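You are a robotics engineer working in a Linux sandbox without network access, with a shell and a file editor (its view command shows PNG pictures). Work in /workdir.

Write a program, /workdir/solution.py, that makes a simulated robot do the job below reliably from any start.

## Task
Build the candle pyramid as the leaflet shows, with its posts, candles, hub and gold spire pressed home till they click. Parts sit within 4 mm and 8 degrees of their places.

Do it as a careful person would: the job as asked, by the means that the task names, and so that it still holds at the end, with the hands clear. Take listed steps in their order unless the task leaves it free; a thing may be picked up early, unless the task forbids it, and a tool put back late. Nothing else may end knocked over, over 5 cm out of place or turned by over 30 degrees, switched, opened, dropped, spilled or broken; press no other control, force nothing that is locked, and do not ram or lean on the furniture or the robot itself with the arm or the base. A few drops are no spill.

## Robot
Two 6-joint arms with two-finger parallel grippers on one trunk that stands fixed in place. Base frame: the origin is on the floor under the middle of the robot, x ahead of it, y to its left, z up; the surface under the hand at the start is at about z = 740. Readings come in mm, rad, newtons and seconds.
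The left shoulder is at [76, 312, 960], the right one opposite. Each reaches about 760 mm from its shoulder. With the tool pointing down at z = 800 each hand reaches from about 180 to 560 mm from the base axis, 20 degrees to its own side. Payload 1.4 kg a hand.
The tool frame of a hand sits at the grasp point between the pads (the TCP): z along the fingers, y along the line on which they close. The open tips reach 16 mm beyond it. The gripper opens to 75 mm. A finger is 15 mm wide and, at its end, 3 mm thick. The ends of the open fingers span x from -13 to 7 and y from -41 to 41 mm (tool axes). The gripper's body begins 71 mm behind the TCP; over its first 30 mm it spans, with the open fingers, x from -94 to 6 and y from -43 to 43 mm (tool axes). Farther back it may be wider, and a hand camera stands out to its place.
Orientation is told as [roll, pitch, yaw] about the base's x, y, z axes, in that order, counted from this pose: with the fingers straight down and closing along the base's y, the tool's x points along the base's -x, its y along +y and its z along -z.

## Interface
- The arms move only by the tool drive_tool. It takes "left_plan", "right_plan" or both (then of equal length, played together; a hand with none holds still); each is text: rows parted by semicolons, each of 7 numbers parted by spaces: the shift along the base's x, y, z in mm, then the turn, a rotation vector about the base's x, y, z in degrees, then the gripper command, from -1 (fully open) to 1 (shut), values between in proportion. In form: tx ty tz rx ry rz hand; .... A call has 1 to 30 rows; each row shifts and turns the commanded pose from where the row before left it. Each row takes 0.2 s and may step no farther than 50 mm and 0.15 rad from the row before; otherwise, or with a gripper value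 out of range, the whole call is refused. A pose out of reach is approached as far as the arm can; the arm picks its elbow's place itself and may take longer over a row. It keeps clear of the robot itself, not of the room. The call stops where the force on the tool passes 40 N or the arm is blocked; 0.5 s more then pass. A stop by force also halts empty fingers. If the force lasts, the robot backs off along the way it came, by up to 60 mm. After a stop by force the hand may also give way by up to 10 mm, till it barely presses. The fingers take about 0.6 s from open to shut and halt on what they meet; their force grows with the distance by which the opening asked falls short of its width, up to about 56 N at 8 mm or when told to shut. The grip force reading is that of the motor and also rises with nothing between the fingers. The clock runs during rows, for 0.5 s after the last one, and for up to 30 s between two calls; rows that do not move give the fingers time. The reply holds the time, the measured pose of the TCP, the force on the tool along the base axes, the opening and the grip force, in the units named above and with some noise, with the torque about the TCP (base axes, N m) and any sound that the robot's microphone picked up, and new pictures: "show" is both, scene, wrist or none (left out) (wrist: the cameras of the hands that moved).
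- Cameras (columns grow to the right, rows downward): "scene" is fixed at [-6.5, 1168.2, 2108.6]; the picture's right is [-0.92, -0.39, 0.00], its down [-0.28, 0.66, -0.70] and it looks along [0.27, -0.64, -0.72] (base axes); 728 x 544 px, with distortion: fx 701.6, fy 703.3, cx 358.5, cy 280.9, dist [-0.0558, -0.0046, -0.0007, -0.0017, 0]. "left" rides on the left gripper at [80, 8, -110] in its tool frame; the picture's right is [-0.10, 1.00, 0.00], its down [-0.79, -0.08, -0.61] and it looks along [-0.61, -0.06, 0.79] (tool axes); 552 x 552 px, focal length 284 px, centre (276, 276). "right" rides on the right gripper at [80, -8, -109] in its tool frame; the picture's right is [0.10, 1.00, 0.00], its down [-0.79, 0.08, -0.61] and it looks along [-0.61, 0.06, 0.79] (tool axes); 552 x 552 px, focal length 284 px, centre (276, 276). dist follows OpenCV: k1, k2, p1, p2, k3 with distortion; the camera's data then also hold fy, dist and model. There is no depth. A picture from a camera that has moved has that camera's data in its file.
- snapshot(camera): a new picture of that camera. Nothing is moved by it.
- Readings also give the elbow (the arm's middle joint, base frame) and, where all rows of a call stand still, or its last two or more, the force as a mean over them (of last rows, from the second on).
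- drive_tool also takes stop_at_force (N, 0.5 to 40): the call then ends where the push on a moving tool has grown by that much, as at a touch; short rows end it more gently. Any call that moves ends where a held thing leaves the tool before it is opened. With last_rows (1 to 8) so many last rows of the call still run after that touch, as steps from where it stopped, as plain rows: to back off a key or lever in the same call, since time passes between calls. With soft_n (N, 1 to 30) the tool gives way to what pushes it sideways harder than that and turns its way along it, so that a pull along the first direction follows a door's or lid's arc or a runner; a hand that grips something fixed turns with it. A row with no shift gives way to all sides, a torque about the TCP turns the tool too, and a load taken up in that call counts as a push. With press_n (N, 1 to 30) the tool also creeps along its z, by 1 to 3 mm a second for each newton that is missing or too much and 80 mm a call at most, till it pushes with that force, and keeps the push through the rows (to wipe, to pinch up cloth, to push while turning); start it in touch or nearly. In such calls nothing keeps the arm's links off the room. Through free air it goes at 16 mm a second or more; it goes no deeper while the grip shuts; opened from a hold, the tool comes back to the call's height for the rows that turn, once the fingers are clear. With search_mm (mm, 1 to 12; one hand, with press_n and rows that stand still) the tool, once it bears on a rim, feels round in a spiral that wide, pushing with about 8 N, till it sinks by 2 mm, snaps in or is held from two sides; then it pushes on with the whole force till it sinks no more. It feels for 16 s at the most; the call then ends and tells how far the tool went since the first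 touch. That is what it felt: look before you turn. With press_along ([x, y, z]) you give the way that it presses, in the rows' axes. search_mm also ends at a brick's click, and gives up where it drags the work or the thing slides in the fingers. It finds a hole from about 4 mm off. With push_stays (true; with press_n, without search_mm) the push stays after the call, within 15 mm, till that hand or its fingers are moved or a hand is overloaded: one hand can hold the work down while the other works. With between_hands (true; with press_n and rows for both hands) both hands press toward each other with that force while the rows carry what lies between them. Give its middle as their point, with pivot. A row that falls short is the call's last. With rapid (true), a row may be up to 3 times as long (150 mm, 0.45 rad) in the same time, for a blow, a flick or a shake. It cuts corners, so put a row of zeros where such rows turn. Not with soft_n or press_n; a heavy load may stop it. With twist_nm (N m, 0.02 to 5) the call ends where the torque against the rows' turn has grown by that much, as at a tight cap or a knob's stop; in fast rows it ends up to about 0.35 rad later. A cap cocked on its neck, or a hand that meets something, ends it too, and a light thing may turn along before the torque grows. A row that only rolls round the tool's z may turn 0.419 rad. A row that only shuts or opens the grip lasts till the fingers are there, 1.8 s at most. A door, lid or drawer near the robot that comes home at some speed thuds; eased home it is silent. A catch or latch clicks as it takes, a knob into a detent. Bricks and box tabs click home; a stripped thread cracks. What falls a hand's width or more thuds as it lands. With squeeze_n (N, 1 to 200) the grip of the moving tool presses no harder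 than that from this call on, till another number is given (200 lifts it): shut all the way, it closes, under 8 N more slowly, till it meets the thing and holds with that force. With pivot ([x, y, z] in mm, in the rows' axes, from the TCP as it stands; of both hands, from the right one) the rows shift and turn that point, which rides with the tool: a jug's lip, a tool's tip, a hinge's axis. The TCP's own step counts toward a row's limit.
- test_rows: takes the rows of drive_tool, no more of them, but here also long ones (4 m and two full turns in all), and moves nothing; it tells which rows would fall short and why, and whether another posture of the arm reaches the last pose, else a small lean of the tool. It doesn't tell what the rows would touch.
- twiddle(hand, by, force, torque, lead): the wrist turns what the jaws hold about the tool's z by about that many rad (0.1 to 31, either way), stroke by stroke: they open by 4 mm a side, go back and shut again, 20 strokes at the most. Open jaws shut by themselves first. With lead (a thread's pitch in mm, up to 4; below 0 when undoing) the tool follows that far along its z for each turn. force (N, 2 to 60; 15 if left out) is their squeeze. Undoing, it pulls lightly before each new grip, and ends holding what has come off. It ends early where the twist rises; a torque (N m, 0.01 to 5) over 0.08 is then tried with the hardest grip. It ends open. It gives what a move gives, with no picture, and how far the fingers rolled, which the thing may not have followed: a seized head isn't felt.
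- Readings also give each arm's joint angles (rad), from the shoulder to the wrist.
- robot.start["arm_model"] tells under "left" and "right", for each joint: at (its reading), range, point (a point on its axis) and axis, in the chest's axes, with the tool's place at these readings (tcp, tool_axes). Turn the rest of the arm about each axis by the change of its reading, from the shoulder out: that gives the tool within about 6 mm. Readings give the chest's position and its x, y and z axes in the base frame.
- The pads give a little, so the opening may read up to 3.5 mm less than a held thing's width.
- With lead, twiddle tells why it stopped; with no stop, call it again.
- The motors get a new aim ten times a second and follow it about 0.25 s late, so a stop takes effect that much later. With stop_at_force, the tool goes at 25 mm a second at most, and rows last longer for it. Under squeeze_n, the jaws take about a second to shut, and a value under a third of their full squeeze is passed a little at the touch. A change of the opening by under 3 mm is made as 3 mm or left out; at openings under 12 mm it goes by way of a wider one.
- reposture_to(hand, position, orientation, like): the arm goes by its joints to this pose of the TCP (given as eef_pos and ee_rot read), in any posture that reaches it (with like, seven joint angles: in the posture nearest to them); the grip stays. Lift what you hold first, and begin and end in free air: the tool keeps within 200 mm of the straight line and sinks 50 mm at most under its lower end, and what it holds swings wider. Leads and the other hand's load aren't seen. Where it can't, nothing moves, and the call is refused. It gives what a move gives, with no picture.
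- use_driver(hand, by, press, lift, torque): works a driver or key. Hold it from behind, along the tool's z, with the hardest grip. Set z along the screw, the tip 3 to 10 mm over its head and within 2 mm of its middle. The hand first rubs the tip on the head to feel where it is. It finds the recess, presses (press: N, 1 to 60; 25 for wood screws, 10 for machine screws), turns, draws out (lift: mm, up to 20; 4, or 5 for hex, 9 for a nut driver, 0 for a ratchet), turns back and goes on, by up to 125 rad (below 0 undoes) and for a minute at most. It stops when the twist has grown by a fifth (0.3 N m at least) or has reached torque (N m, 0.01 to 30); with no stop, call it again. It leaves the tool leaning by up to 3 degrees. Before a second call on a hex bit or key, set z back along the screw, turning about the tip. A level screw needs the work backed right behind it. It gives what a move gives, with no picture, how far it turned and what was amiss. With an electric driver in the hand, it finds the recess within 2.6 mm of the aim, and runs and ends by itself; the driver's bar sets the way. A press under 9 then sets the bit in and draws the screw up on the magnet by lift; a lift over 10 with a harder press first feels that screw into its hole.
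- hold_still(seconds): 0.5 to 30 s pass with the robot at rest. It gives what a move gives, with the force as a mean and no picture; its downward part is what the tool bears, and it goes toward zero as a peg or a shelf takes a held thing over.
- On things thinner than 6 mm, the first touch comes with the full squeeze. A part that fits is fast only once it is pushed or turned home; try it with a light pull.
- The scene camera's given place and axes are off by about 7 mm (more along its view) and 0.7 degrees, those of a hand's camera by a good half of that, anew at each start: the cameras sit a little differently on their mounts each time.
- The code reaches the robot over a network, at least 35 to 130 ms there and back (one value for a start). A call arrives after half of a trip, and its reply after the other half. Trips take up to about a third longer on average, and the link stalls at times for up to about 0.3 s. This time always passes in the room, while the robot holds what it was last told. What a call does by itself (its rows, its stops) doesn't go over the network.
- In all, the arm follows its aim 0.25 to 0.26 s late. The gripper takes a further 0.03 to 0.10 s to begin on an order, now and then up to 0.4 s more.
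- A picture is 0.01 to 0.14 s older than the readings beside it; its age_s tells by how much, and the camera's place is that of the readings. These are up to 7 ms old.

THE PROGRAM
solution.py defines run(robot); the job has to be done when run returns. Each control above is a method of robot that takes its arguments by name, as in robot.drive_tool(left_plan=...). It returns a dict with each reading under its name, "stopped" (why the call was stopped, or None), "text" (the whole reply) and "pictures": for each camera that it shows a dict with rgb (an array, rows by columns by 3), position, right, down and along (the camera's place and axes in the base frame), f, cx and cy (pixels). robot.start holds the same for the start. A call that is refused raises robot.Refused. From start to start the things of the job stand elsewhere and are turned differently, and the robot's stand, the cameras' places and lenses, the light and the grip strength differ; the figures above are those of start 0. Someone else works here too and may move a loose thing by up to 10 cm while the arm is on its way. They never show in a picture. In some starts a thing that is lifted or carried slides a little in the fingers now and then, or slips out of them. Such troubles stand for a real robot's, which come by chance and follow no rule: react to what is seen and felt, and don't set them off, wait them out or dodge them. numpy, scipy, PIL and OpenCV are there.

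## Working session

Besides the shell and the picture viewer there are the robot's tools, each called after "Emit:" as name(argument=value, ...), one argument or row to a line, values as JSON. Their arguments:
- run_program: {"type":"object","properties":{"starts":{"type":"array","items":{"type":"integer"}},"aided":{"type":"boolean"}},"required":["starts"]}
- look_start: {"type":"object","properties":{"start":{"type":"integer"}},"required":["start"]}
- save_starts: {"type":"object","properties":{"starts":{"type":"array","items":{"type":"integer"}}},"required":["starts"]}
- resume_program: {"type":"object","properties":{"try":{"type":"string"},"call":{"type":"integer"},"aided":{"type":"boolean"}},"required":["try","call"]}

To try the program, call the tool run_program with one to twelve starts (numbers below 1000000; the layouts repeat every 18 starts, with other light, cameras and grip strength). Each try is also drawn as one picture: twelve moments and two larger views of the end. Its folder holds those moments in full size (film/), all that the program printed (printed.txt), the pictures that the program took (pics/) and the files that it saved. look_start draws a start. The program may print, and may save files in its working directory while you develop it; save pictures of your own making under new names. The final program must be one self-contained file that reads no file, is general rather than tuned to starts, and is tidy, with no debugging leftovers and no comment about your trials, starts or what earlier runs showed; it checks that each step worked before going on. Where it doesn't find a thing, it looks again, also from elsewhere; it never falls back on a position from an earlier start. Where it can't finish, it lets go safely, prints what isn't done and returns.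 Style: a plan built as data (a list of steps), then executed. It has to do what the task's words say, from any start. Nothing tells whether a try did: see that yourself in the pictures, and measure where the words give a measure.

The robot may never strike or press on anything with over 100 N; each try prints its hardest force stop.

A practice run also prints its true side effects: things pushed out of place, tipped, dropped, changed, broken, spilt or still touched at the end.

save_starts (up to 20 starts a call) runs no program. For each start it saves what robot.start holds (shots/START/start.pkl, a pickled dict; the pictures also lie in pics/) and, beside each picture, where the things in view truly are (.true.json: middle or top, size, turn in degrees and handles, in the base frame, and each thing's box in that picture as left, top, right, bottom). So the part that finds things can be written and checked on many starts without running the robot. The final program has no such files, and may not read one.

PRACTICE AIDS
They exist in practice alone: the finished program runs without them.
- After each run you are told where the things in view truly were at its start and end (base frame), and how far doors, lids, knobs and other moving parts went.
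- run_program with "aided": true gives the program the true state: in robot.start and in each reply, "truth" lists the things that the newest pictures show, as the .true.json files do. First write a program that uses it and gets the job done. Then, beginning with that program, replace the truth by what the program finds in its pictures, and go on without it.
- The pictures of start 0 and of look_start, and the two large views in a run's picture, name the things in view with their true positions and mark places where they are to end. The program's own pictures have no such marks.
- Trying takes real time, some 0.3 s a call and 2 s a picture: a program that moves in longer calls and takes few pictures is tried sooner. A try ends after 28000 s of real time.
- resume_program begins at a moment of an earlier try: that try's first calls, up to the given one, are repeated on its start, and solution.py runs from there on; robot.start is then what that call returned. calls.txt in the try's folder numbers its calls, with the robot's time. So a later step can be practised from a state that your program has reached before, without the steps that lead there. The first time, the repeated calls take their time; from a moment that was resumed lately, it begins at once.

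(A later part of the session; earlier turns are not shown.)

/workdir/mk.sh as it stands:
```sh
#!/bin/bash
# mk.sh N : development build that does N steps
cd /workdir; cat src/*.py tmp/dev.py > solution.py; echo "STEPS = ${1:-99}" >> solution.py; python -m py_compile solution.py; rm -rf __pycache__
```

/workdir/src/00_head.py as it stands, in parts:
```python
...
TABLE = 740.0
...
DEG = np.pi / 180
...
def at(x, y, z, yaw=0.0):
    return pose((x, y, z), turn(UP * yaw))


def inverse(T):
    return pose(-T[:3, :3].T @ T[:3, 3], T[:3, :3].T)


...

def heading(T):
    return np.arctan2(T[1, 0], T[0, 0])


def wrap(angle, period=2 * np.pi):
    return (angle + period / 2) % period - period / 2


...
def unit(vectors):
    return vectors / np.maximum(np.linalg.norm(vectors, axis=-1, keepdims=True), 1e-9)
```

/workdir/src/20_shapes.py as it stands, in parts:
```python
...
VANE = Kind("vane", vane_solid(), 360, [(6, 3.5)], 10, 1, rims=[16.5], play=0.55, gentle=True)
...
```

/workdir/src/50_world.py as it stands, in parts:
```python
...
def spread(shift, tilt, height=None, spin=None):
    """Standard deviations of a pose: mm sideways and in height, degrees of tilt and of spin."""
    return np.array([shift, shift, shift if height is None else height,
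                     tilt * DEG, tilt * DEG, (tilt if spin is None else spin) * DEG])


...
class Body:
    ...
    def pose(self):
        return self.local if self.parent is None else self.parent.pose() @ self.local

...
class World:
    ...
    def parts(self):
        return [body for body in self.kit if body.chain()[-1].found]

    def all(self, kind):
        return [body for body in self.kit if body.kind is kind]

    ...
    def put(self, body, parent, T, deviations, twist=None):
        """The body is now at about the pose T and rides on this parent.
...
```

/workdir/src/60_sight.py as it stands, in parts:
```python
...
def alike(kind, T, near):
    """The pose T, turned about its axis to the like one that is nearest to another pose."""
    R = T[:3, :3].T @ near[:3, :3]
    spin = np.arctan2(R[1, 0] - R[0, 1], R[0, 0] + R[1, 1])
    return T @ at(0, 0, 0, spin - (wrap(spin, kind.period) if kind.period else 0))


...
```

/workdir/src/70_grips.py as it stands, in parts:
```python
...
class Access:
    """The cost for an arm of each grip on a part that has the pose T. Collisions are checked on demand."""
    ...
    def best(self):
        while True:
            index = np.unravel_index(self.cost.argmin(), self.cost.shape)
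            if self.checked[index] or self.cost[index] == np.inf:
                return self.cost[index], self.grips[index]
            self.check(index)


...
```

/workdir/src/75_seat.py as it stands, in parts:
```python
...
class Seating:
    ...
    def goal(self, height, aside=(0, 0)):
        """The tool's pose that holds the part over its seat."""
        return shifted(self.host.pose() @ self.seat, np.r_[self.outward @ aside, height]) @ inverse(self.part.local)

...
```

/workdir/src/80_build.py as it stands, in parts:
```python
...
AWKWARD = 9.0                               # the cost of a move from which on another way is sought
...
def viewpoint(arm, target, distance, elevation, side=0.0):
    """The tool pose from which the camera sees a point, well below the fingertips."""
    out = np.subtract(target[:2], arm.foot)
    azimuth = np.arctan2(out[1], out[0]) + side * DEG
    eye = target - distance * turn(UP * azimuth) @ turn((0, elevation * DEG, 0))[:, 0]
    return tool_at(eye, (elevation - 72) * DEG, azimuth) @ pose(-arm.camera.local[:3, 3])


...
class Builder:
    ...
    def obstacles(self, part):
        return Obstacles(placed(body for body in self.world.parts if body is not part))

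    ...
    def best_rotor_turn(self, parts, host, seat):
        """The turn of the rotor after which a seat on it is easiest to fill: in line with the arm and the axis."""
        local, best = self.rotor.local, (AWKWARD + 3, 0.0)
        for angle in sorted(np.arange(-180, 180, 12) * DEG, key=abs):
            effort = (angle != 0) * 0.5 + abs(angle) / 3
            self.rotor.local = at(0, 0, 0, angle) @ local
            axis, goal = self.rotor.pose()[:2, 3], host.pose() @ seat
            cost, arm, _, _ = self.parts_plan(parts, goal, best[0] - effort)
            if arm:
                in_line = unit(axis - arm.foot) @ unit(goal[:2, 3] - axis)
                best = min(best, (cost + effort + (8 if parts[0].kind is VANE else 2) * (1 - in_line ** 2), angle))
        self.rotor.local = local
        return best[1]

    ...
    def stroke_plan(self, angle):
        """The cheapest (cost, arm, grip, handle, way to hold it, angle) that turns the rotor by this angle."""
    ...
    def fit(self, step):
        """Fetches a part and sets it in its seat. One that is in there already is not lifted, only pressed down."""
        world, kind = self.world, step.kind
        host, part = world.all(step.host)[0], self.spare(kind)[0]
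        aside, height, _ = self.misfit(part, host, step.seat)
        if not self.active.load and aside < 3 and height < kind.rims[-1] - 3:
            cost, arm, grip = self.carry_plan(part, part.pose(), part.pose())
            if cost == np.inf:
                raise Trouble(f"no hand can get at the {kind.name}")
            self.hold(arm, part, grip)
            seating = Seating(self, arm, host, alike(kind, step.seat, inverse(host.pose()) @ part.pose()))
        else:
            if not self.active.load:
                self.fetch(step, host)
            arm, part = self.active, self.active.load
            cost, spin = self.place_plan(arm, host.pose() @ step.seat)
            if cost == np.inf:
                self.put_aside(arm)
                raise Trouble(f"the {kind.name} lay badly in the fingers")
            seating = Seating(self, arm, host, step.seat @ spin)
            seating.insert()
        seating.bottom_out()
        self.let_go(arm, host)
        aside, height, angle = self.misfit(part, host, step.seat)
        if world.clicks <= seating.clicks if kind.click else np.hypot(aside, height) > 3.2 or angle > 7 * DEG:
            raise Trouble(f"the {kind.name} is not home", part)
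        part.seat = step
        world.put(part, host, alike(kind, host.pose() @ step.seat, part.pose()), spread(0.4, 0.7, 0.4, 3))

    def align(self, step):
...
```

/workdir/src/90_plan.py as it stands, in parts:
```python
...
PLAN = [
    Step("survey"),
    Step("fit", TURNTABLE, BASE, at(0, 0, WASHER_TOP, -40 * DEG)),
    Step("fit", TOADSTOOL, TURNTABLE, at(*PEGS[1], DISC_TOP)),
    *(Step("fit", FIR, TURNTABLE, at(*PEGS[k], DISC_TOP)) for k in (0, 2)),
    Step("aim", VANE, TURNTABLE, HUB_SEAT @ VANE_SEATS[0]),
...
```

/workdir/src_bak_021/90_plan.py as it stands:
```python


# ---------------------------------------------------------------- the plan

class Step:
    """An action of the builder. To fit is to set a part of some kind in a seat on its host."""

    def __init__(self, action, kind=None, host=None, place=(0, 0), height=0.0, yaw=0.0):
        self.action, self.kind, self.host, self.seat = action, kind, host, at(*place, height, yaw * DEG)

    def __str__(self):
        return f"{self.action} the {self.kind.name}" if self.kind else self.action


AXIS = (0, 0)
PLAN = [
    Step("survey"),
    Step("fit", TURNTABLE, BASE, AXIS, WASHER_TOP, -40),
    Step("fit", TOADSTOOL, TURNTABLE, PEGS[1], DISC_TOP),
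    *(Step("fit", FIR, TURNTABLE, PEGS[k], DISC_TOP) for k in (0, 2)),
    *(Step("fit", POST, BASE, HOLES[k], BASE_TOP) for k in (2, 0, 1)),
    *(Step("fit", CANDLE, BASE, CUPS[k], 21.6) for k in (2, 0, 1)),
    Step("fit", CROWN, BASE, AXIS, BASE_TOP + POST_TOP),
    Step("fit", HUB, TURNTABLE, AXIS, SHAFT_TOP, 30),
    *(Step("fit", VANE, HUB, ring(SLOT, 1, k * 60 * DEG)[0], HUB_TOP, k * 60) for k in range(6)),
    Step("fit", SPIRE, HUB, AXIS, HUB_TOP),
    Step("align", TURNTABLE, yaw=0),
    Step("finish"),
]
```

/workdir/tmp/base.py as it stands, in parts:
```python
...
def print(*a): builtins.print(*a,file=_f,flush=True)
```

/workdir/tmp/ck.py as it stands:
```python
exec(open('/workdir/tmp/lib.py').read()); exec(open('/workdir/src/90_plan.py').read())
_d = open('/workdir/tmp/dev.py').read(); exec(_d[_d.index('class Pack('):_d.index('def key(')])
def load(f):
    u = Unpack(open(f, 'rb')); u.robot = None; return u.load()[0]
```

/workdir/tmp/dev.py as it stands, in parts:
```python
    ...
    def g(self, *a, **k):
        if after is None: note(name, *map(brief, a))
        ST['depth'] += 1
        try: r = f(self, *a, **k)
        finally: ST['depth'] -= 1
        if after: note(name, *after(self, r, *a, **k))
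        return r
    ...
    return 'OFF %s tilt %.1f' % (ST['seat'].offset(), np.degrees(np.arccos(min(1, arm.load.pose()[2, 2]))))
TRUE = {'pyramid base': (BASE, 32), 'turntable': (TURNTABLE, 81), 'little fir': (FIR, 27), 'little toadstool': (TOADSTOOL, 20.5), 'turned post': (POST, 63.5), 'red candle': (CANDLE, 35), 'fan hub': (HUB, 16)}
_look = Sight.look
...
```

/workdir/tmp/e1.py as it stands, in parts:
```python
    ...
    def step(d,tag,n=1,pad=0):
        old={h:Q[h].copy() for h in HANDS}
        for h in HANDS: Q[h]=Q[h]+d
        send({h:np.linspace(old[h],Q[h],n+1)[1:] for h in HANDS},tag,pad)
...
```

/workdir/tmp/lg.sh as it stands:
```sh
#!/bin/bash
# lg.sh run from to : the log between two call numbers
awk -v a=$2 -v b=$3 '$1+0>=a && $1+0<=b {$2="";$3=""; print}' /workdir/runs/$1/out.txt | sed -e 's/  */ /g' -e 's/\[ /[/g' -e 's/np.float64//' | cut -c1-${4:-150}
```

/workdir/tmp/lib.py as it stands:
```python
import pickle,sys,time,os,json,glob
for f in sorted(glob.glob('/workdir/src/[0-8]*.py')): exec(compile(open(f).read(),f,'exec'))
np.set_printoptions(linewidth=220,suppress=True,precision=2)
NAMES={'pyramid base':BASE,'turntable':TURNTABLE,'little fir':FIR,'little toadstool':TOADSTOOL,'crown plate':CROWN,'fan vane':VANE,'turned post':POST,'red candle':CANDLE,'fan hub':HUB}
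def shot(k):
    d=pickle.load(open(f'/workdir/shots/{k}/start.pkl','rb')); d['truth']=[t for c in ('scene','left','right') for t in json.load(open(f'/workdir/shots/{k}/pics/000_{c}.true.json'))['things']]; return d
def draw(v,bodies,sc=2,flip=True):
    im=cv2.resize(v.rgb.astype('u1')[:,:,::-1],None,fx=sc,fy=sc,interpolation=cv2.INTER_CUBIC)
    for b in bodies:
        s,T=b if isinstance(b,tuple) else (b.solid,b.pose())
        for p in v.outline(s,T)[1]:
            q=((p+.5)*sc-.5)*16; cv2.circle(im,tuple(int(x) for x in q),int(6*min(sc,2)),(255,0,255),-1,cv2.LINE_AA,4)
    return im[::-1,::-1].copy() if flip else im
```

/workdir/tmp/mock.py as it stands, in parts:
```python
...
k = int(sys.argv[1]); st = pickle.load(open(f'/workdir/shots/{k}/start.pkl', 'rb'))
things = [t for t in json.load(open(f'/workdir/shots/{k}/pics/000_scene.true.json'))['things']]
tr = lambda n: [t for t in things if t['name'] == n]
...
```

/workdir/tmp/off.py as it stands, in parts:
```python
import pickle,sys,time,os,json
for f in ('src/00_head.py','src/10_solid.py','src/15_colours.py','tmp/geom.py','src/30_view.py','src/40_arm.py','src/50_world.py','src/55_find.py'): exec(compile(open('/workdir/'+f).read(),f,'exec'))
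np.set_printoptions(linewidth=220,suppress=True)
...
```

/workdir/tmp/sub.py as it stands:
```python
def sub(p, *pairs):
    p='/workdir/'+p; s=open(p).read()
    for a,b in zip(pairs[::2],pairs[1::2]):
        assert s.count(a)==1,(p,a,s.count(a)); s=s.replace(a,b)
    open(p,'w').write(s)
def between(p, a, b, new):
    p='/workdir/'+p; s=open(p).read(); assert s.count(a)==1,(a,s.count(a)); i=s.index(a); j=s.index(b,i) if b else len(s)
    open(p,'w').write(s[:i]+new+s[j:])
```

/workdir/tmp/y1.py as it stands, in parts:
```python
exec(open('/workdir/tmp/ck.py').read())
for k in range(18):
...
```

```bash
cd /workdir && python - <<'EOF'
exec(open('/workdir/tmp/sub.py').read())
sub('src/80_build.py','''        world.put(part, host, alike(kind, host.pose() @ step.seat, part.pose()), spread(0.4, 0.7, 0.4, 3))
''','''        seat = host.pose() @ step.seat
        world.put(part, host, seat @ at(0, 0, 0, wrap(heading(inverse(seat) @ part.pose()), kind.period or 1e-6)), spread(0.4, 0.7, 0.4, 2))
''')
EOF
cat > tmp/y2.py <<'EOF'
exec(open('/workdir/tmp/ck.py').read())
for k in (0,3,4,8,10,11,12,16):
    th = json.load(open(f'/workdir/shots/{k}/pics/000_scene.true.json'))['things']; tr = lambda n: [t for t in th if t['name'] == n]
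    class R: start = shot(k)
    out = []
    for off in (0, 12, 24):
        b = Builder(R); w = b.world; arm = b.active = b.arms[1]
        tb = tr('pyramid base')[0]; w.put(b.base, None, at(*tb['centre'][:2], TABLE, (tb['yaw'] + 90) * DEG), np.zeros(6))
        cnt = {}; row = []
        for s in PLAN[1:20]:
            if s.action != 'fit': continue
            p = w.all(s.kind)[cnt.setdefault(s.kind, 0)]; cnt[s.kind] += 1; h = w.all(s.host)[0]
            if s.kind is VANE:
                d = b.base.pose()[:2, 3] - arm.foot; az = np.arctan2(d[1], d[0]) + off * DEG
                b.rotor.local = b.rotor.local @ at(0, 0, 0, az - heading(h.pose() @ s.seat))
                A = Access(arm, VANE, h.pose() @ s.seat, b.obstacles(p), 3); c, g = A.best(); row.append('%.1f/p%d' % (c, np.degrees(np.arccos(-g[2, 2]))))
            w.put(p, h, h.pose() @ s.seat, np.zeros(6)); p.seat = s
            if s.kind is VANE and cnt[VANE] < 4: row.append('(%.1f)' % b.stroke_plan(-60 * DEG)[0])
        out.append(' '.join(row))
    print(k, tb['centre'][:2], *out, sep='\n    ')
EOF
python tmp/y2.py
```

```text
0
    [450.0, -48.0]
    0.2/p44 (1.3) 0.5/p37 (2.4) 0.5/p37 (1.2) 0.4/p37 0.4/p37 0.5/p37
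    0.2/p44 (0.7) 0.6/p37 (1.3) 0.5/p37 (1.3) 0.5/p37 0.5/p37 0.5/p37
    0.3/p44 (0.4) 0.8/p37 (1.0) 0.7/p37 (1.0) 0.7/p37 0.7/p37 0.7/p37
3
    [458.0, -18.0]
    0.2/p44 (1.8) 0.7/p44 (3.7) 0.7/p44 (1.5) 0.8/p44 0.8/p44 0.8/p44
    0.2/p44 (1.0) 0.8/p44 (2.2) 0.8/p44 (2.2) 0.8/p44 0.8/p44 0.8/p44
    0.4/p50 (0.6) 0.9/p44 (1.5) 0.9/p44 (1.5) 1.0/p44 1.0/p44 1.0/p44
4
    [501.0, -47.0]
    0.3/p50 (2.3) 1.0/p44 (5.0) 1.0/p44 (2.3) 1.0/p44 1.0/p44 1.0/p44
    0.3/p50 (1.2) 1.1/p44 (2.9) 1.1/p44 (2.9) 1.1/p44 1.1/p44 1.1/p44
    0.4/p50 (0.8) 1.2/p50 (2.0) 1.2/p50 (2.0) 1.4/p44 1.4/p44 1.4/p44
8
    [476.0, -102.0]
    0.2/p44 (1.2) 0.5/p37 (2.2) 0.4/p37 (1.2) 0.4/p37 0.4/p37 0.4/p37
    0.2/p44 (0.7) 0.5/p37 (1.2) 0.5/p37 (1.2) 0.4/p37 0.4/p37 0.4/p37
    0.3/p44 (0.4) 0.7/p37 (1.0) 0.6/p37 (1.0) 0.6/p37 0.6/p37 0.6/p37
10
    [514.0, -42.0]
    0.3/p50 (3.1) 1.1/p50 (inf) 1.1/p50 (2.9) 1.5/p44 1.5/p44 1.5/p44
    0.3/p50 (1.5) 1.1/p50 (3.6) 1.1/p50 (3.6) 1.6/p44 1.6/p44 1.6/p44
    0.5/p56 (1.0) 1.3/p50 (2.6) 1.3/p50 (2.6) 2.1/p44 2.1/p44 2.1/p44
11
    [501.0, -37.0]
    0.3/p50 (2.6) 1.0/p50 (6.6) 1.0/p50 (2.5) 1.2/p44 1.2/p44 1.2/p44
    0.3/p50 (1.3) 1.1/p50 (3.2) 1.1/p50 (3.2) 1.3/p44 1.3/p44 1.3/p44
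    0.4/p50 (0.9) 1.2/p50 (2.2) 1.2/p50 (2.2) 1.6/p44 1.6/p44 1.6/p44
12
    [507.0, -61.0]
    0.3/p50 (2.3) 0.9/p44 (4.9) 0.9/p44 (2.2) 1.0/p44 1.0/p44 1.0/p44
    0.3/p50 (1.2) 1.0/p44 (2.8) 1.0/p44 (2.8) 1.1/p44 1.1/p44 1.1/p44
    0.4/p50 (0.8) 1.2/p50 (2.0) 1.2/p50 (2.0) 1.4/p44 1.4/p44 1.4/p44
16
    [489.0, -36.0]
    0.3/p50 (2.2) 0.9/p44 (4.7) 0.9/p44 (2.1) 1.0/p44 1.0/p44 1.0/p44
    0.3/p50 (1.1) 1.0/p44 (2.7) 1.0/p44 (2.7) 1.0/p44 1.0/p44 1.0/p44
    0.4/p50 (0.7) 1.1/p50 (2.0) 1.1/p50 (2.0) 1.3/p44 1.3/p44 1.3/p44
```

```bash
cd /workdir && python - <<'EOF'
exec(open('/workdir/tmp/sub.py').read())
sub('src/80_build.py','''        """The turn of the rotor after which a seat on it is easiest to fill: in line with the arm and the axis."""
        local, best = self.rotor.local, (AWKWARD + 3, 0.0)
''','''        """The turn of the rotor after which a seat on it is easiest to fill: in line with the arm and the axis.

        A vane's slot lies a little ahead of that line, which leaves reach for turning on to the next one.
        """
        lead, weight = (15 * DEG, 8) if parts[0].kind is VANE else (0, 2)
        local, best = self.rotor.local, (AWKWARD + 3, 0.0)
''','''                in_line = unit(axis - arm.foot) @ unit(goal[:2, 3] - axis)
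                best = min(best, (cost + effort + (8 if parts[0].kind is VANE else 2) * (1 - in_line ** 2), angle))
''','''                aslant = bearing(goal[:2, 3] - axis) - bearing(axis - arm.foot) - lead
                best = min(best, (cost + effort + weight * np.sin(aslant) ** 2, angle))
''','''    out = np.subtract(target[:2], arm.foot)
    azimuth = np.arctan2(out[1], out[0]) + side * DEG
''','''    azimuth = bearing(target[:2] - arm.foot) + side * DEG
''')
sub('src/00_head.py','''def heading(T):
    return np.arctan2(T[1, 0], T[0, 0])
''','''def bearing(way):
    return np.arctan2(way[1], way[0])


def heading(T):
    return bearing(T[:2, 0])
''')
EOF
./mk.sh && (python tmp/mock.py 10 && cat /tmp/mock/out.txt | grep -E "STEP 1[2-9]|STEP 2|TROUB|relay|set_down|stroke_plan|Error|line [0-9]"  | cut -c1-120 | sed -e 's/  */ /g')
```

```text
10 calls 311 time 620.7000000000002 real 59.38243746757507
 21 40 0 === STEP 2 fit the toadstool
 32 59 21 stroke_plan (1.00 left <-7.3 1.3 101.0 p44 h-10> turntable turntable 1.15)
 39 75 21 stroke_plan (0.99 left <-1.3 7.3 101.0 p44 h-80> turntable turntable 1.15)
 57 109 33 stroke_plan (1.33 left <-3.1 8.5 100.3 p50 h-69> turntable turntable -1.36)
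 64 126 33 stroke_plan (1.39 left <-8.9 -1.6 100.3 p50 h10> turntable turntable -1.36)
 83 168 38 stroke_plan (0.20 right <-0.0 -5.4 101.7 p37 h90> turntable turntable 0.63)
159 317 45 === STEP 12 fit the crown plate
177 348 46 === STEP 13 fit the hub
190 372 46 === STEP 14 fit the vane
203 397 49 === STEP 15 fit the vane
203 397 50 stroke_plan (1.35 right <-4.6 0.0 20.3 p56 h0> vane vane -1.05)
221 434 51 === STEP 16 fit the vane
221 434 52 stroke_plan (3.34 right <-4.6 0.0 20.3 p56 h0> vane vane -1.05)
239 472 53 === STEP 17 fit the vane
239 472 54 stroke_plan (3.34 right <-4.6 0.0 20.3 p56 h0> vane vane -1.05)
257 510 55 === STEP 18 fit the vane
257 510 56 stroke_plan (0.65 right <75.4 -0.0 11.0 p44 h180> vane vane -1.05)
275 548 57 === STEP 19 fit the vane
275 548 57 stroke_plan (0.65 right <75.4 -0.0 11.0 p44 h180> vane vane -1.05)
293 587 58 === STEP 20 fit the spire
305 608 59 === STEP 21 align the turntable
305 608 59 stroke_plan (0.13 right <73.4 -0.0 11.7 p37 h180> vane vane -0.56)
310 618 59 === STEP 22 finish
```

```bash
cd /workdir && ./mk.sh 3
```

```text
(no output)
```

Emit:
resume_program(
  try="017_start3",
  call=376,
  aided=true,
)

```text
start 3: the program ran to its end; ended at 1223 s after 325 calls; force stops 0; side effects: py vane0 is still touched; picture: runs/023_start3/film.png
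truly, at the start (base frame, mm): pyramid base middle [458.0, -18.0, 772.0], turned -89.0 degrees; turntable middle [550.0, 150.0, 821.0], turned -90.0 degrees; little fir middle [363.0, 290.0, 767.0], turned -83.0 degrees; little fir middle [278.0, 149.0, 767.0], turned -90.0 degrees; little toadstool middle [395.0, 187.0, 760.0], turned -107.0 degrees; crown plate middle [616.0, -296.0, 745.0], turned -120.0 degrees; fan vane middle [383.0, -267.0, 766.0], turned 0.0 degrees; fan vane middle [383.0, -313.0, 766.0], turned 0.0 degrees; fan vane middle [383.0, -359.0, 766.0], turned 0.0 degrees; fan vane middle [383.0, -405.0, 766.0], turned 0.0 degrees; fan vane middle [383.0, -451.0, 766.0], turned 0.0 degrees; fan vane middle [383.0, -497.0, 766.0], turned 0.0 degrees; turned post middle [517.0, 361.0, 821.0], turned -83.0 degrees; red candle middle [457.0, 354.0, 781.0], turned -83.0 degrees; turned post middle [523.0, 306.0, 821.0], turned -83.0 degrees; red candle middle [464.0, 299.0, 781.0], turned -83.0 degrees
truly, at the end (base frame, mm): pyramid base middle [460.0, -17.0, 772.0], turned -89.0 degrees; turntable middle [461.0, -16.0, 844.0], turned 42.0 degrees; little fir middle [429.0, -23.0, 799.0], turned -57.0 degrees; little fir middle [469.0, 13.0, 797.0], turned 96.0 degrees; little toadstool middle [480.0, -40.0, 792.0], turned 40.0 degrees; crown plate middle [478.0, -15.0, 890.0], turned -89.0 degrees; fan vane middle [516.0, 25.0, 962.0], turned 36.0 degrees; fan vane middle [376.0, -313.0, 771.0], turned -3.0 degrees; fan vane middle [376.0, -358.0, 762.0], turned -17.0 degrees; fan vane middle [371.0, -405.0, 766.0], turned -3.0 degrees; fan vane middle [369.0, -451.0, 766.0], turned -2.0 degrees; fan vane middle [367.0, -496.0, 766.0],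 turned -2.0 degrees; turned post middle [428.0, -74.0, 824.0], turned -114.0 degrees; red candle middle [502.0, 60.0, 797.0], turned -139.0 degrees; turned post middle [527.0, -15.0, 824.0], turned -158.0 degrees; red candle middle [372.0, -19.0, 797.0], turned -126.0 degrees
fit the vane: the vane does not show where it should
fit the vane: the vane does not go into its seat
fit the vane: the vane does not go into its seat
fit the vane: the vane does not go into its seat
GAVE UP at 14
```

```bash
cd /workdir; tmp/lg.sh 023_start3 376 470 150 | grep -v best_spin
```

```text
376 === STEP 14 fit the vane
376 fit fit the vane
376 misfit 486.91 aside -171.74 high 174.1 deg, clicks 7
376 aim fit the vane
376 turn_rotor -3.79 0.21
376 stroke_plan (0.40 right <-2.7 4.7 21.7 p37 h-59> hub hub -1.15)
376 stroke right <-2.7 4.7 21.7 p37 h-59> hub hub -1.15
376 reach right hub <-2.7 4.7 21.7 p37 h-59> 71.00
377 travel right <453.8 -25.0 979.4 p37 h65> [0.32 -0.74 0.19] q3 1.34
378 look right hub 0.82/154 base 0.89/30
379 line <454.1 -24.9 948.3 p36 h65> err [0.3 2.03 1.99] F [0.6 0.2 0.2]
380 look right hub 0.83/136 base 0.85/46
381 line <453.8 -24.7 934.4 p36 h65> err [-0.62 -0.13 0.3 ] F [0.3 -0.8 0.4]
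382 grip 0.00 gap 56.9 F [0. -0.47 1.71]
383 line <450.8 -18.6 933.9 p37 h0> err [-0.87 -1.14 0.03] F [-1.77 -2.16 -0.86]
384 push 0.0 F [-0.4 -1.3 -1.2] gap 56.9
385 grip 64.40 gap 64.0 F [-0.81 -1.06 -0.79]
386 line <450.3 -20.2 979.7 p36 h0> err [-0.26 -0.27 -3.56] F [-1.9 -3.2 -1.2]
387 look right hub 0.81/152 base 0.86/35
387 stroke_plan (0.45 right <-5.4 -0.9 21.7 p37 h10> hub hub -1.16)
387 stroke right <-5.4 -0.9 21.7 p37 h10> hub hub -1.16
387 reach right hub <-5.4 -0.9 21.7 p37 h10> 71.00
388 travel right <454.5 -25.3 979.8 p37 h70> [-0.14 -0.13 -0.46] q3 1.27
389 look right hub 0.82/162 base 0.87/41
390 line <454.1 -25.4 948.8 p36 h70> err [2.19 0.73 3.39] F [-0.1 0.2 0.3]
391 look right hub 0.81/147 base 0.87/48
392 line <454.0 -25.4 934.8 p36 h70> err [0.01 -0.96 -1.63] F [0.5 0.2 0.5]
393 grip 0.00 gap 56.2 F [0.13 0.33 1.73]
394 line <448.8 -20.1 932.4 p36 h3> err [0.11 -1.67 -0.77] F [-1.82 -2.23 -0.33]
395 push 0.0 F [-0.4 -0.6 -1. ] gap 56.2
396 grip 63.70 gap 63.2 F [-0.96 -0.71 -0.44]
397 line <448.9 -22.4 980.1 p36 h4> err [-0.5 -0.21 0.62] F [-0.6 -0.8 -1.3]
398 look right hub 0.81/157 base 0.83/33
398 pick right vane <-1.4 0.0 19.5 p44 h0>
398 reach right vane <-1.4 0.0 19.5 p44 h0> 24.00
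399 travel right <338.0 -407.2 828.9 p41 h0> [1.12 -0.92 1.52] q3 2.66
400 look right vane 0.45/48 base 0.76/28
401 line <338.0 -407.1 797.8 p41 h0> err [-1.85 0.07 -3.41] F [1. -0.3 1. ]
402 mend vane ((0.49014371721662425), 26) <337.8 -407.1 762.5 p12 h-2>
402 look right vane 0.49/26 base 0.74/20
403 line <340.6 -408.2 781.8 p31 h-2> err [0.66 -0.32 0.38] F [-0.9 0.6 0.5]
404 grip 0.00 gap 9.8 F [-1.48 0.62 0.61]
405 line <342.6 -409.0 820.6 p32 h-2> err [-8.15 2.08 -5.66] F [-0.8 -0.2 -3.6]
406 locate vane rack False
406 mend vane rack ((0.04486247393943153), 90) <342.7 -384.0 740.0 p0 h0>
406 mend vane ((0.1382813877852608), 31) <329.3 -405.1 795.4 p14 h-2>
406 TROUBLE the vane does not show where it should
406 look right vane 0.14/31 base 0.54/31 vane r 0.04/90 vane 0.13/62 vane 0.08/65 vane 0.11/67 vane 0.16/65 vane 0.17/58 hand [14.64 0.93 13.92]
406 recover vane
407 push 0.0 F [0.3 0.3 -2.2] gap 9.8
408 grip 30 gap 29.8 F [0.55 -0.08 -0.36]
409 line <333.4 -407.7 864.3 p29 h-2> err [-0.25 0.79 1.85] F [0.5 0.1 -0.4]
410 travel right <247.3 -363.3 941.1 p17 h-21> [-2.63 -0.27 1.34] q3 2.29
411 look right base 0.85/51 vane 0.10/39
411 locate vane True <358.1 -412.9 740.0 p0 h0>
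411 search
411 fit fit the vane
411 misfit 513.14 aside -172.43 high 55.6 deg, clicks 7
411 aim fit the vane
411 turn_rotor 2.51 0.21
411 pick right vane <-1.4 0.0 19.5 p44 h0>
411 reach right vane <-1.4 0.0 19.5 p44 h0> 24.00
412 travel right <338.6 -268.1 828.6 p41 h-1> [-7.45 2.03 -0.37] q3 2.76
413 mend vane ((0.4697713274957634), 46) <334.6 -271.0 763.3 p16 h0>
413 look right vane 0.47/46 base 0.74/68 vane 0.13/48 vane 0.16/64
414 line <338.7 -270.9 796.4 p27 h0> err [-1.76 1.19 -1.39] F [0.6 1.5 0.2]
415 look right vane 0.53/41 base 0.75/69 vane 0.08/46 vane 0.15/61
416 line <337.1 -271.3 783.3 p27 h0> err [-0.87 -0.01 -0.6 ] F [0. 0.6 0.3]
417 grip 0.00 gap 9.5 F [-0.61 0.05 2.76]
418 line <336.2 -271.0 821.0 p27 h0> err [0.37 0.04 -1.17] F [-0.4 0.1 -1.5]
419 look right vane 0.50/32 base 0.81/74 vane 0.06/69 vane 0.17/70 hand [10.61 0.21 13.18]
419 seating
420 travel right <468.5 -8.0 994.7 p42 h53> [-5.77 -3.03 3.29] q3 1.39
421 look right vane 0.62/31 hub 0.85/171 OFF [-7.68 -0.13 44.55] tilt 2.8 hand [10.77 0.08 11.49]
421 enter 16.50 -1 11
423 look right vane 0.62/32 hub 0.83/172 base 0.84/11 OFF [-1.45 -0.23 25.46] tilt 2.1 hand [10.9 0.08 11. ]
424 line <468.1 -7.9 965.7 p43 h53> err [1.97 1.93 4.48] F [0.6 -0.5 1.6] OFF [1.71 0.12 17.57] tilt 1.3
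426 look right vane 0.67/34 hub 0.84/163 OFF [-0.41 0.34 22.42] tilt 2.0 hand [11.05 0.1 10.54]
427 line <468.6 -6.1 965.4 p43 h52> err [1.77 1.57 4.69] F [0.9 -0.3 1.8] OFF [2.43 0.58 17.77] tilt 1.2
429 look right vane 0.61/30 hub 0.83/167 base 0.91/10 OFF [-1.4 -0.51 18.97] tilt 2.4 hand [11.33 0.08 9.99]
430 line <468.7 -7.0 965.2 p42 h52> err [2.2 2.26 4.28] F [1. -0.4 3. ] OFF [2.23 -0.01 17.35] tilt 1.5
432 look right vane 0.62/34 hub 0.83/172 OFF [0.01 -0.2 21.03] tilt 2.1 hand [11.51 0.09 9.54]
433 line <469.4 -5.6 965.0 p42 h51> err [2.83 2.06 5.47] F [-0.3 1. 2.6] OFF [4.06 -0.2 18.54] tilt 1.3
435 look right vane 0.62/38 hub 0.84/160 OFF [-0.6 -0.44 19.21] tilt 2.7 hand [11.66 0.08 9.3 ]
437 look right vane 0.60/39 hub 0.83/170 OFF [1.11 0.7 19.54] tilt 2.4 hand [11.73 0.05 9.09]
438 line <470.1 -3.4 964.7 p42 h51> err [1.93 2.21 5.6 ] F [-0.2 -0.6 3.2] OFF [4.36 1.37 18.67] tilt 1.8
440 look right vane 0.62/35 hub 0.83/168 OFF [-0.64 0.84 19.92] tilt 2.4 hand [11.86 -0.03 8.81]
441 !! heard: pop, pop, pop
441 line <469.2 -3.7 964.6 p42 h51> err [2.62 2.31 5.9 ] F [0.3 -0.3 4.8] OFF [3.37 1.22 18.95] tilt 1.5
442 !! heard: snap, snap, snap
443 look right vane 0.59/31 hub 0.83/164 OFF [-1.56 -0.61 19.28] tilt 2.8 hand [11.98 -0.02 8.5 ]
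444 line <469.9 -4.6 964.3 p42 h51> err [1.72 1.15 5.55] F [-0.4 -0.7 3.9] OFF [0.84 -0.67 18.61] tilt 2.3
446 look right vane 0.60/36 hub 0.83/165 OFF [-0.49 0.22 19.86] tilt 3.3 hand [11.94 -0.07 8.32]
447 line <470.4 -3.4 964.2 p42 h51> err [2.14 1.46 6.06] F [0. -0.6 5.2] OFF [2.51 0.13 19.11] tilt 2.6
449 look right vane 0.61/31 hub 0.83/163 base 0.90/10 OFF [-1.8 -1.66 19.1 ] tilt 2.9 hand [12.01 -0.1 8.11]
450 !! heard: pop, pop
450 line <472.2 -4.4 963.8 p42 h50> err [1. 0.44 5.6 ] F [-1. -0.7 5.7] OFF [-0.55 -1.91 18.68] tilt 2.6
451 !! heard: pop
452 look right vane 0.59/39 hub 0.84/163 OFF [-0.56 -0.01 20.02] tilt 3.5 hand [11.99 -0.03 7.93]
454 look right vane 0.62/41 hub 0.82/166 OFF [-0.45 0.92 20.02] tilt 3.0 hand [12.11 -0. 7.77]
455 line <472.4 -1.5 963.6 p42 h50> err [1.23 0.84 6.18] F [-0.9 0. 6.3] OFF [1.49 0.84 19.21] tilt 2.2
457 look right vane 0.60/39 hub 0.84/165 base 0.84/11 OFF [-3.05 0.55 20.52] tilt 3.8 hand [12.25 -0.05 7.73]
458 line <470.4 -3.5 963.7 p41 h50> err [1.98 1.51 6.88] F [-0.4 0.1 6.1] OFF [-0.23 0.69 19.93] tilt 3.1
460 look right vane 0.63/33 hub 0.84/170 OFF [-0.57 -1.37 20.14] tilt 3.6 hand [12.29 -0.08 7.57]
461 line <474.6 -3.4 963.5 p41 h49> err [1.1 1.03 6.19] F [-1.2 -0.6 6.6] OFF [1.23 -1.13 19.24] tilt 3.1
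463 look right vane 0.62/40 hub 0.84/165 OFF [1.71 -0.82 20.33] tilt 3.4 hand [12.35 -0.03 7.52]
465 look right vane 0.62/41 hub 0.84/167 OFF [1.67 -0.37 20.08] tilt 3.8 hand [12.4 -0.02 7.45]
466 line <476.5 -1.1 963.4 p41 h48> err [0.4 1.4 6.4] F [0.1 -1.2 6. ] OFF [3. 0.5 19.47] tilt 3.4
468 look right vane 0.63/40 hub 0.84/161 OFF [0.68 -1.87 20.08] tilt 3.4 hand [12.41 -0.02 7.31]
470 look right vane 0.53/37 hub 0.83/170 base 0.90/11 OFF [-0.78 -0.12 19.84] tilt 3.9 hand [12.36 0.05 7.26]
```

```bash
cd /workdir && cat tmp/zoom.py tmp/vfit.py | head -90
```

```text
# zoom.py out scale half kindname file.pkl ... : zoomed crops round the foot of the held (or named) part, without and with the model
exec(open('/workdir/tmp/lib.py').read())
out, sc, half, name = sys.argv[1], int(sys.argv[2]), int(sys.argv[3]), sys.argv[4]
KINDS = {k.name: k for k in (BASE, POST_RACK, VANE_RACK, TURNTABLE, FIR, TOADSTOOL, POST, CANDLE, CROWN, HUB, VANE, SPIRE)}
cols = []
for f in sys.argv[5:]:
    rgb, arm, cam, tool, gap, parts, truth = pickle.load(open(f, 'rb'))
    v = View(dict(rgb=rgb, f=283.8, cx=276, cy=276, position=cam[:3, 3], right=cam[:3, 0], down=cam[:3, 1], along=cam[:3, 2]))
    sol = [(KINDS[n].solid, T) for n, T, q, l in parts] + [(fi, tool @ at(0, s * gap / 2, 0)) for s, fi in zip((1, -1), FINGERS)]
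    v.arrange(sol)
    n, T, q, l = min((p for p in parts if p[0] == name), key=lambda p: np.linalg.norm(p[1][:3, 3] - tool[:3, 3]))
    c = v.project(carry(T, (0, 0, 3)))[0].astype(int).clip(half, 551 - half)
    ims = [draw(v, b, sc, False)[(c[1] - half) * sc:(c[1] + half) * sc, (c[0] - half) * sc:(c[0] + half) * sc][::-1, ::-1].copy() for b in ([], sol)]
    cv2.putText(ims[0], f[-9:-4], (4, 16), 0, .55, (0, 255, 255), 1, cv2.LINE_AA); cols.append(np.vstack(ims))
cv2.imwrite(out, np.hstack(cols))
exec(open('/workdir/tmp/lib.py').read())
from scipy.optimize import least_squares
KINDS = {k.name: k for k in (BASE, POST_RACK, VANE_RACK, TURNTABLE, FIR, TOADSTOOL, POST, CANDLE, CROWN, HUB, VANE, SPIRE)}
def line(self, a, b):
    a, b = np.asarray(a, float), np.asarray(b, float); self.points += [a + (b - a) * (k + .5) / 10 for k in range(10)]; self.tangents += [unit(b - a)] * 10
Solid.line = line
P0 = dict(x0=-5, x1=16.7, hw=4.9, h=15.6, tl=10, tw=2.2, td=16.5, bx0=16, by0=6, bx1=74.6, by1=21.2, bx2=86, by2=12.3, bt=.9, bz=9.9, ba=34, bp=0)
SIG = dict(x0=.01, x1=3, hw=.15, h=2, tl=1, tw=.5, td=2, bx0=.5, by0=2, bx1=4, by1=3, bx2=4, by2=3, bt=.5, bz=2, ba=4, bp=4)
def make(p, done=True):
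    blade = [(p['bx0'], -p['by0']), (p['bx1'], -p['by1']), (p['bx2'], -p['by2']), (p['bx2'], p['by2']), (p['bx1'], p['by1']), (p['bx0'], p['by0'])]
    s = Solid().block(MAPLE, (p['x0'], p['x1']), (-p['hw'], p['hw']), (0, p['h'])).block(MAPLE, (p['x0'], p['x0'] + p['tl']), (-p['tw'], p['tw']), (-p['td'], 0))
    s.prism(MAPLE, blade, -p['bt'], p['bt'], pose((0, 0, p['bz']), turn((0, -p['bp'] * DEG, 0)) @ turn((p['ba'] * DEG, 0, 0))))
    return s.done(30) if done else np.array(s.points)
data = []
R = '/workdir/runs/'
def add(f, mode):
    rgb, arm, cam, tool, gap, parts, truth = pickle.load(open(R + f, 'rb'))
    v = View(dict(rgb=rgb, f=283.8, cx=276, cy=276, position=cam[:3, 3], right=cam[:3, 0], down=cam[:3, 1], along=cam[:3, 2]))
    others = [(KINDS[n].solid, T) for n, T, q, l in parts if n != 'vane'] + [(fi, tool @ at(0, s * gap / 2, 0)) for s, fi in zip((1, -1), FINGERS)]
    vanes = [T for n, T, q, l in parts if l] or [T for n, T, q, l in parts if n == 'vane']; hub = [T for n, T, q, l in parts if n == 'hub'][0]
    T = min(vanes, key=lambda T: np.linalg.norm(T[:3, 3] - hub[:3, 3])) @ at(-4.2, 0, 0); sig = np.r_[1.5, 1, 1, [1.5 * DEG] * 3]
    if mode == 'side':
        t2 = pickle.load(open(R + '020_start3/p0399.pkl', 'rb'))[3]; others += [(fi, t2 @ at(0, s * 4.5, 0)) for s, fi in zip((1, -1), FINGERS)]
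    if mode.startswith('seat'):
        seats = [hub @ at(0, 0, 0, k * 60 * DEG) @ at(20, 0, HUB_TOP) for k in range(6)]
        T = min(seats, key=lambda S: np.linalg.norm(S[:3, 3] - T[:3, 3])) if mode == 'seat' else seats[int(mode[4])]; sig = np.r_[.3, .3, .3, 1 * DEG, 1.5 * DEG, 2 * DEG]
    data.append([v, others, T, sig, np.zeros(6), f])
for f in ('020_start3/p0401', '020_start3/p0404'): add(f + '.pkl', 'side')
for f in ('020_start3/p0399', '017_start3/p0398', '017_start3/p0400', '017_start0/p0404', '017_start0/p0406', '017_start0/p0532', '017_start9/p0394'):
    if os.path.exists(R + f + '.pkl'): add(f + '.pkl', 'hand')
for f in ('017_start3/p0456', '017_start3/p0462', '017_start0/p0459', '017_start0/p0465', '017_start0/p0520', '017_start9/p0449'): add(f + '.pkl', 'seat')
p = dict(P0); keys = list(P0)
for it, width in enumerate((3, 2, 1.3, 1, .8)):
    s = make(p); obs = []
    for v, others, T, sig, d, f in data:
        Tn = T @ nudge(d); v.arrange(others + [(s, Tn)]); v.balance()
        pts, px, nr, mat = v.outline(s, Tn); idx = cKDTree(carry(Tn, s.points)).query(pts)[1]
        o, sc = v.edge_scores(px, nr, mat, 6); found, trust = pick_edges(o, sc, np.zeros(len(px)), np.full(len(px), width))
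        obs.append((idx, px + nr * found[:, None], nr, np.sqrt(trust)))
    def res(x):
        q = dict(zip(keys, x)); pts = make(q, False); r = [(x[:len(keys)] - [P0[k] for k in keys]) / [SIG[k] for k in keys]]
        for i, ((v, _, T, sig, _, _), (idx, tg, nr, w)) in enumerate(zip(data, obs)):
            d = x[len(keys) + 6 * i:][:6]; r += [d / sig, ((v.project(carry(T @ nudge(d), pts[idx]))[0] - tg) * nr).sum(1) * w / .6]
        return np.concatenate(r)
    x = least_squares(res, np.r_[[p[k] for k in keys], np.concatenate([d[4] for d in data])], loss='soft_l1', max_nfev=6, x_scale='jac').x
    p = dict(zip(keys, x))
    for i, d in enumerate(data): d[4] = x[len(keys) + 6 * i:][:6]
    print({k: round(float(v), 2) for k, v in p.items()})
for d, o in zip(data, obs): print(d[5], d[4][:3], d[4][3:] / DEG, '%.2f' % (o[3] ** 2).mean())
ims = []
for v, others, T, sig, d, f in data[:4] + data[-4:]:
    Tn = T @ nudge(d); v.arrange(others + [(s, Tn)]); c = v.project(carry(Tn, (15, 0, 3)))[0].astype(int).clip(55, 496); sc = 4
    ims.append(draw(v, [(s, Tn)], sc, False)[(c[1] - 55) * sc:(c[1] + 55) * sc, (c[0] - 55) * sc:(c[0] + 55) * sc][::-1, ::-1])
cv2.imwrite('/workdir/tmp/a.png', np.vstack([np.hstack(ims[:4]), np.hstack(ims[4:])]))
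```

```bash
cd /workdir && ls && wc -l src/*.py && ls tmp && ls runs | tail -30
```

```text
mk.sh
pics
runs
shots
solution.py
src
src_bak_021
start0
tmp
  105 src/00_head.py
  100 src/10_solid.py
   19 src/15_colours.py
  108 src/20_shapes.py
  147 src/30_view.py
  111 src/40_arm.py
  203 src/50_world.py
   58 src/55_find.py
  154 src/60_sight.py
  190 src/65_moves.py
   81 src/70_grips.py
  104 src/75_seat.py
  356 src/80_build.py
   31 src/90_plan.py
   27 src/95_run.py
 1794 total
005_start1
005_start11
005_start15
005_start2
005_start6
005_start8
006_start6
006_start8
P.json
a.png
a0.png
a6.png
an1.py
b.png
base.py
bund.py
bundle.pkl
c.png
cams.pkl
ck.py
coldata.pkl
d1.txt
d2.txt
dev.py
dry.py
dump.py
e1.py
e2.py
geom.py
kin.py
lg.sh
lib.py
loc.py
m.jpg
m0.png
m1.png
m1.py
m2.png
m2.py
mg.py
mock.py
mont.py
o1
off.py
old_gather.py
rep.py
side.py
sm.py
solid.py
sub.py
t1.py
t2.py
t3.py
t4.py
t5.py
t6.py
t7.py
t8.py
t9.py
tr.py
u1.py
u2.py
u3.py
u4.py
u5.py
u6.py
u7.py
u8.py
u9.py
v1.py
vfit.py
vis.py
vrack.py
x1.py
x2.py
x3.py
x4.py
x5.py
x6.py
y1.py
y2.py
zoom.py
006_start6
006_start8
007_start15
008_start3
009_start3
009_start6
010_start3
011_start3
011_start6
012_start3
013_start3
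014_start3
015_start3
016_start0
016_start12
016_start3
016_start5
016_start7
016_start9
017_start0
017_start12
017_start3
017_start5
017_start9
018_start3
019_start3
020_start3
021_start3
022_start3
023_start3
```

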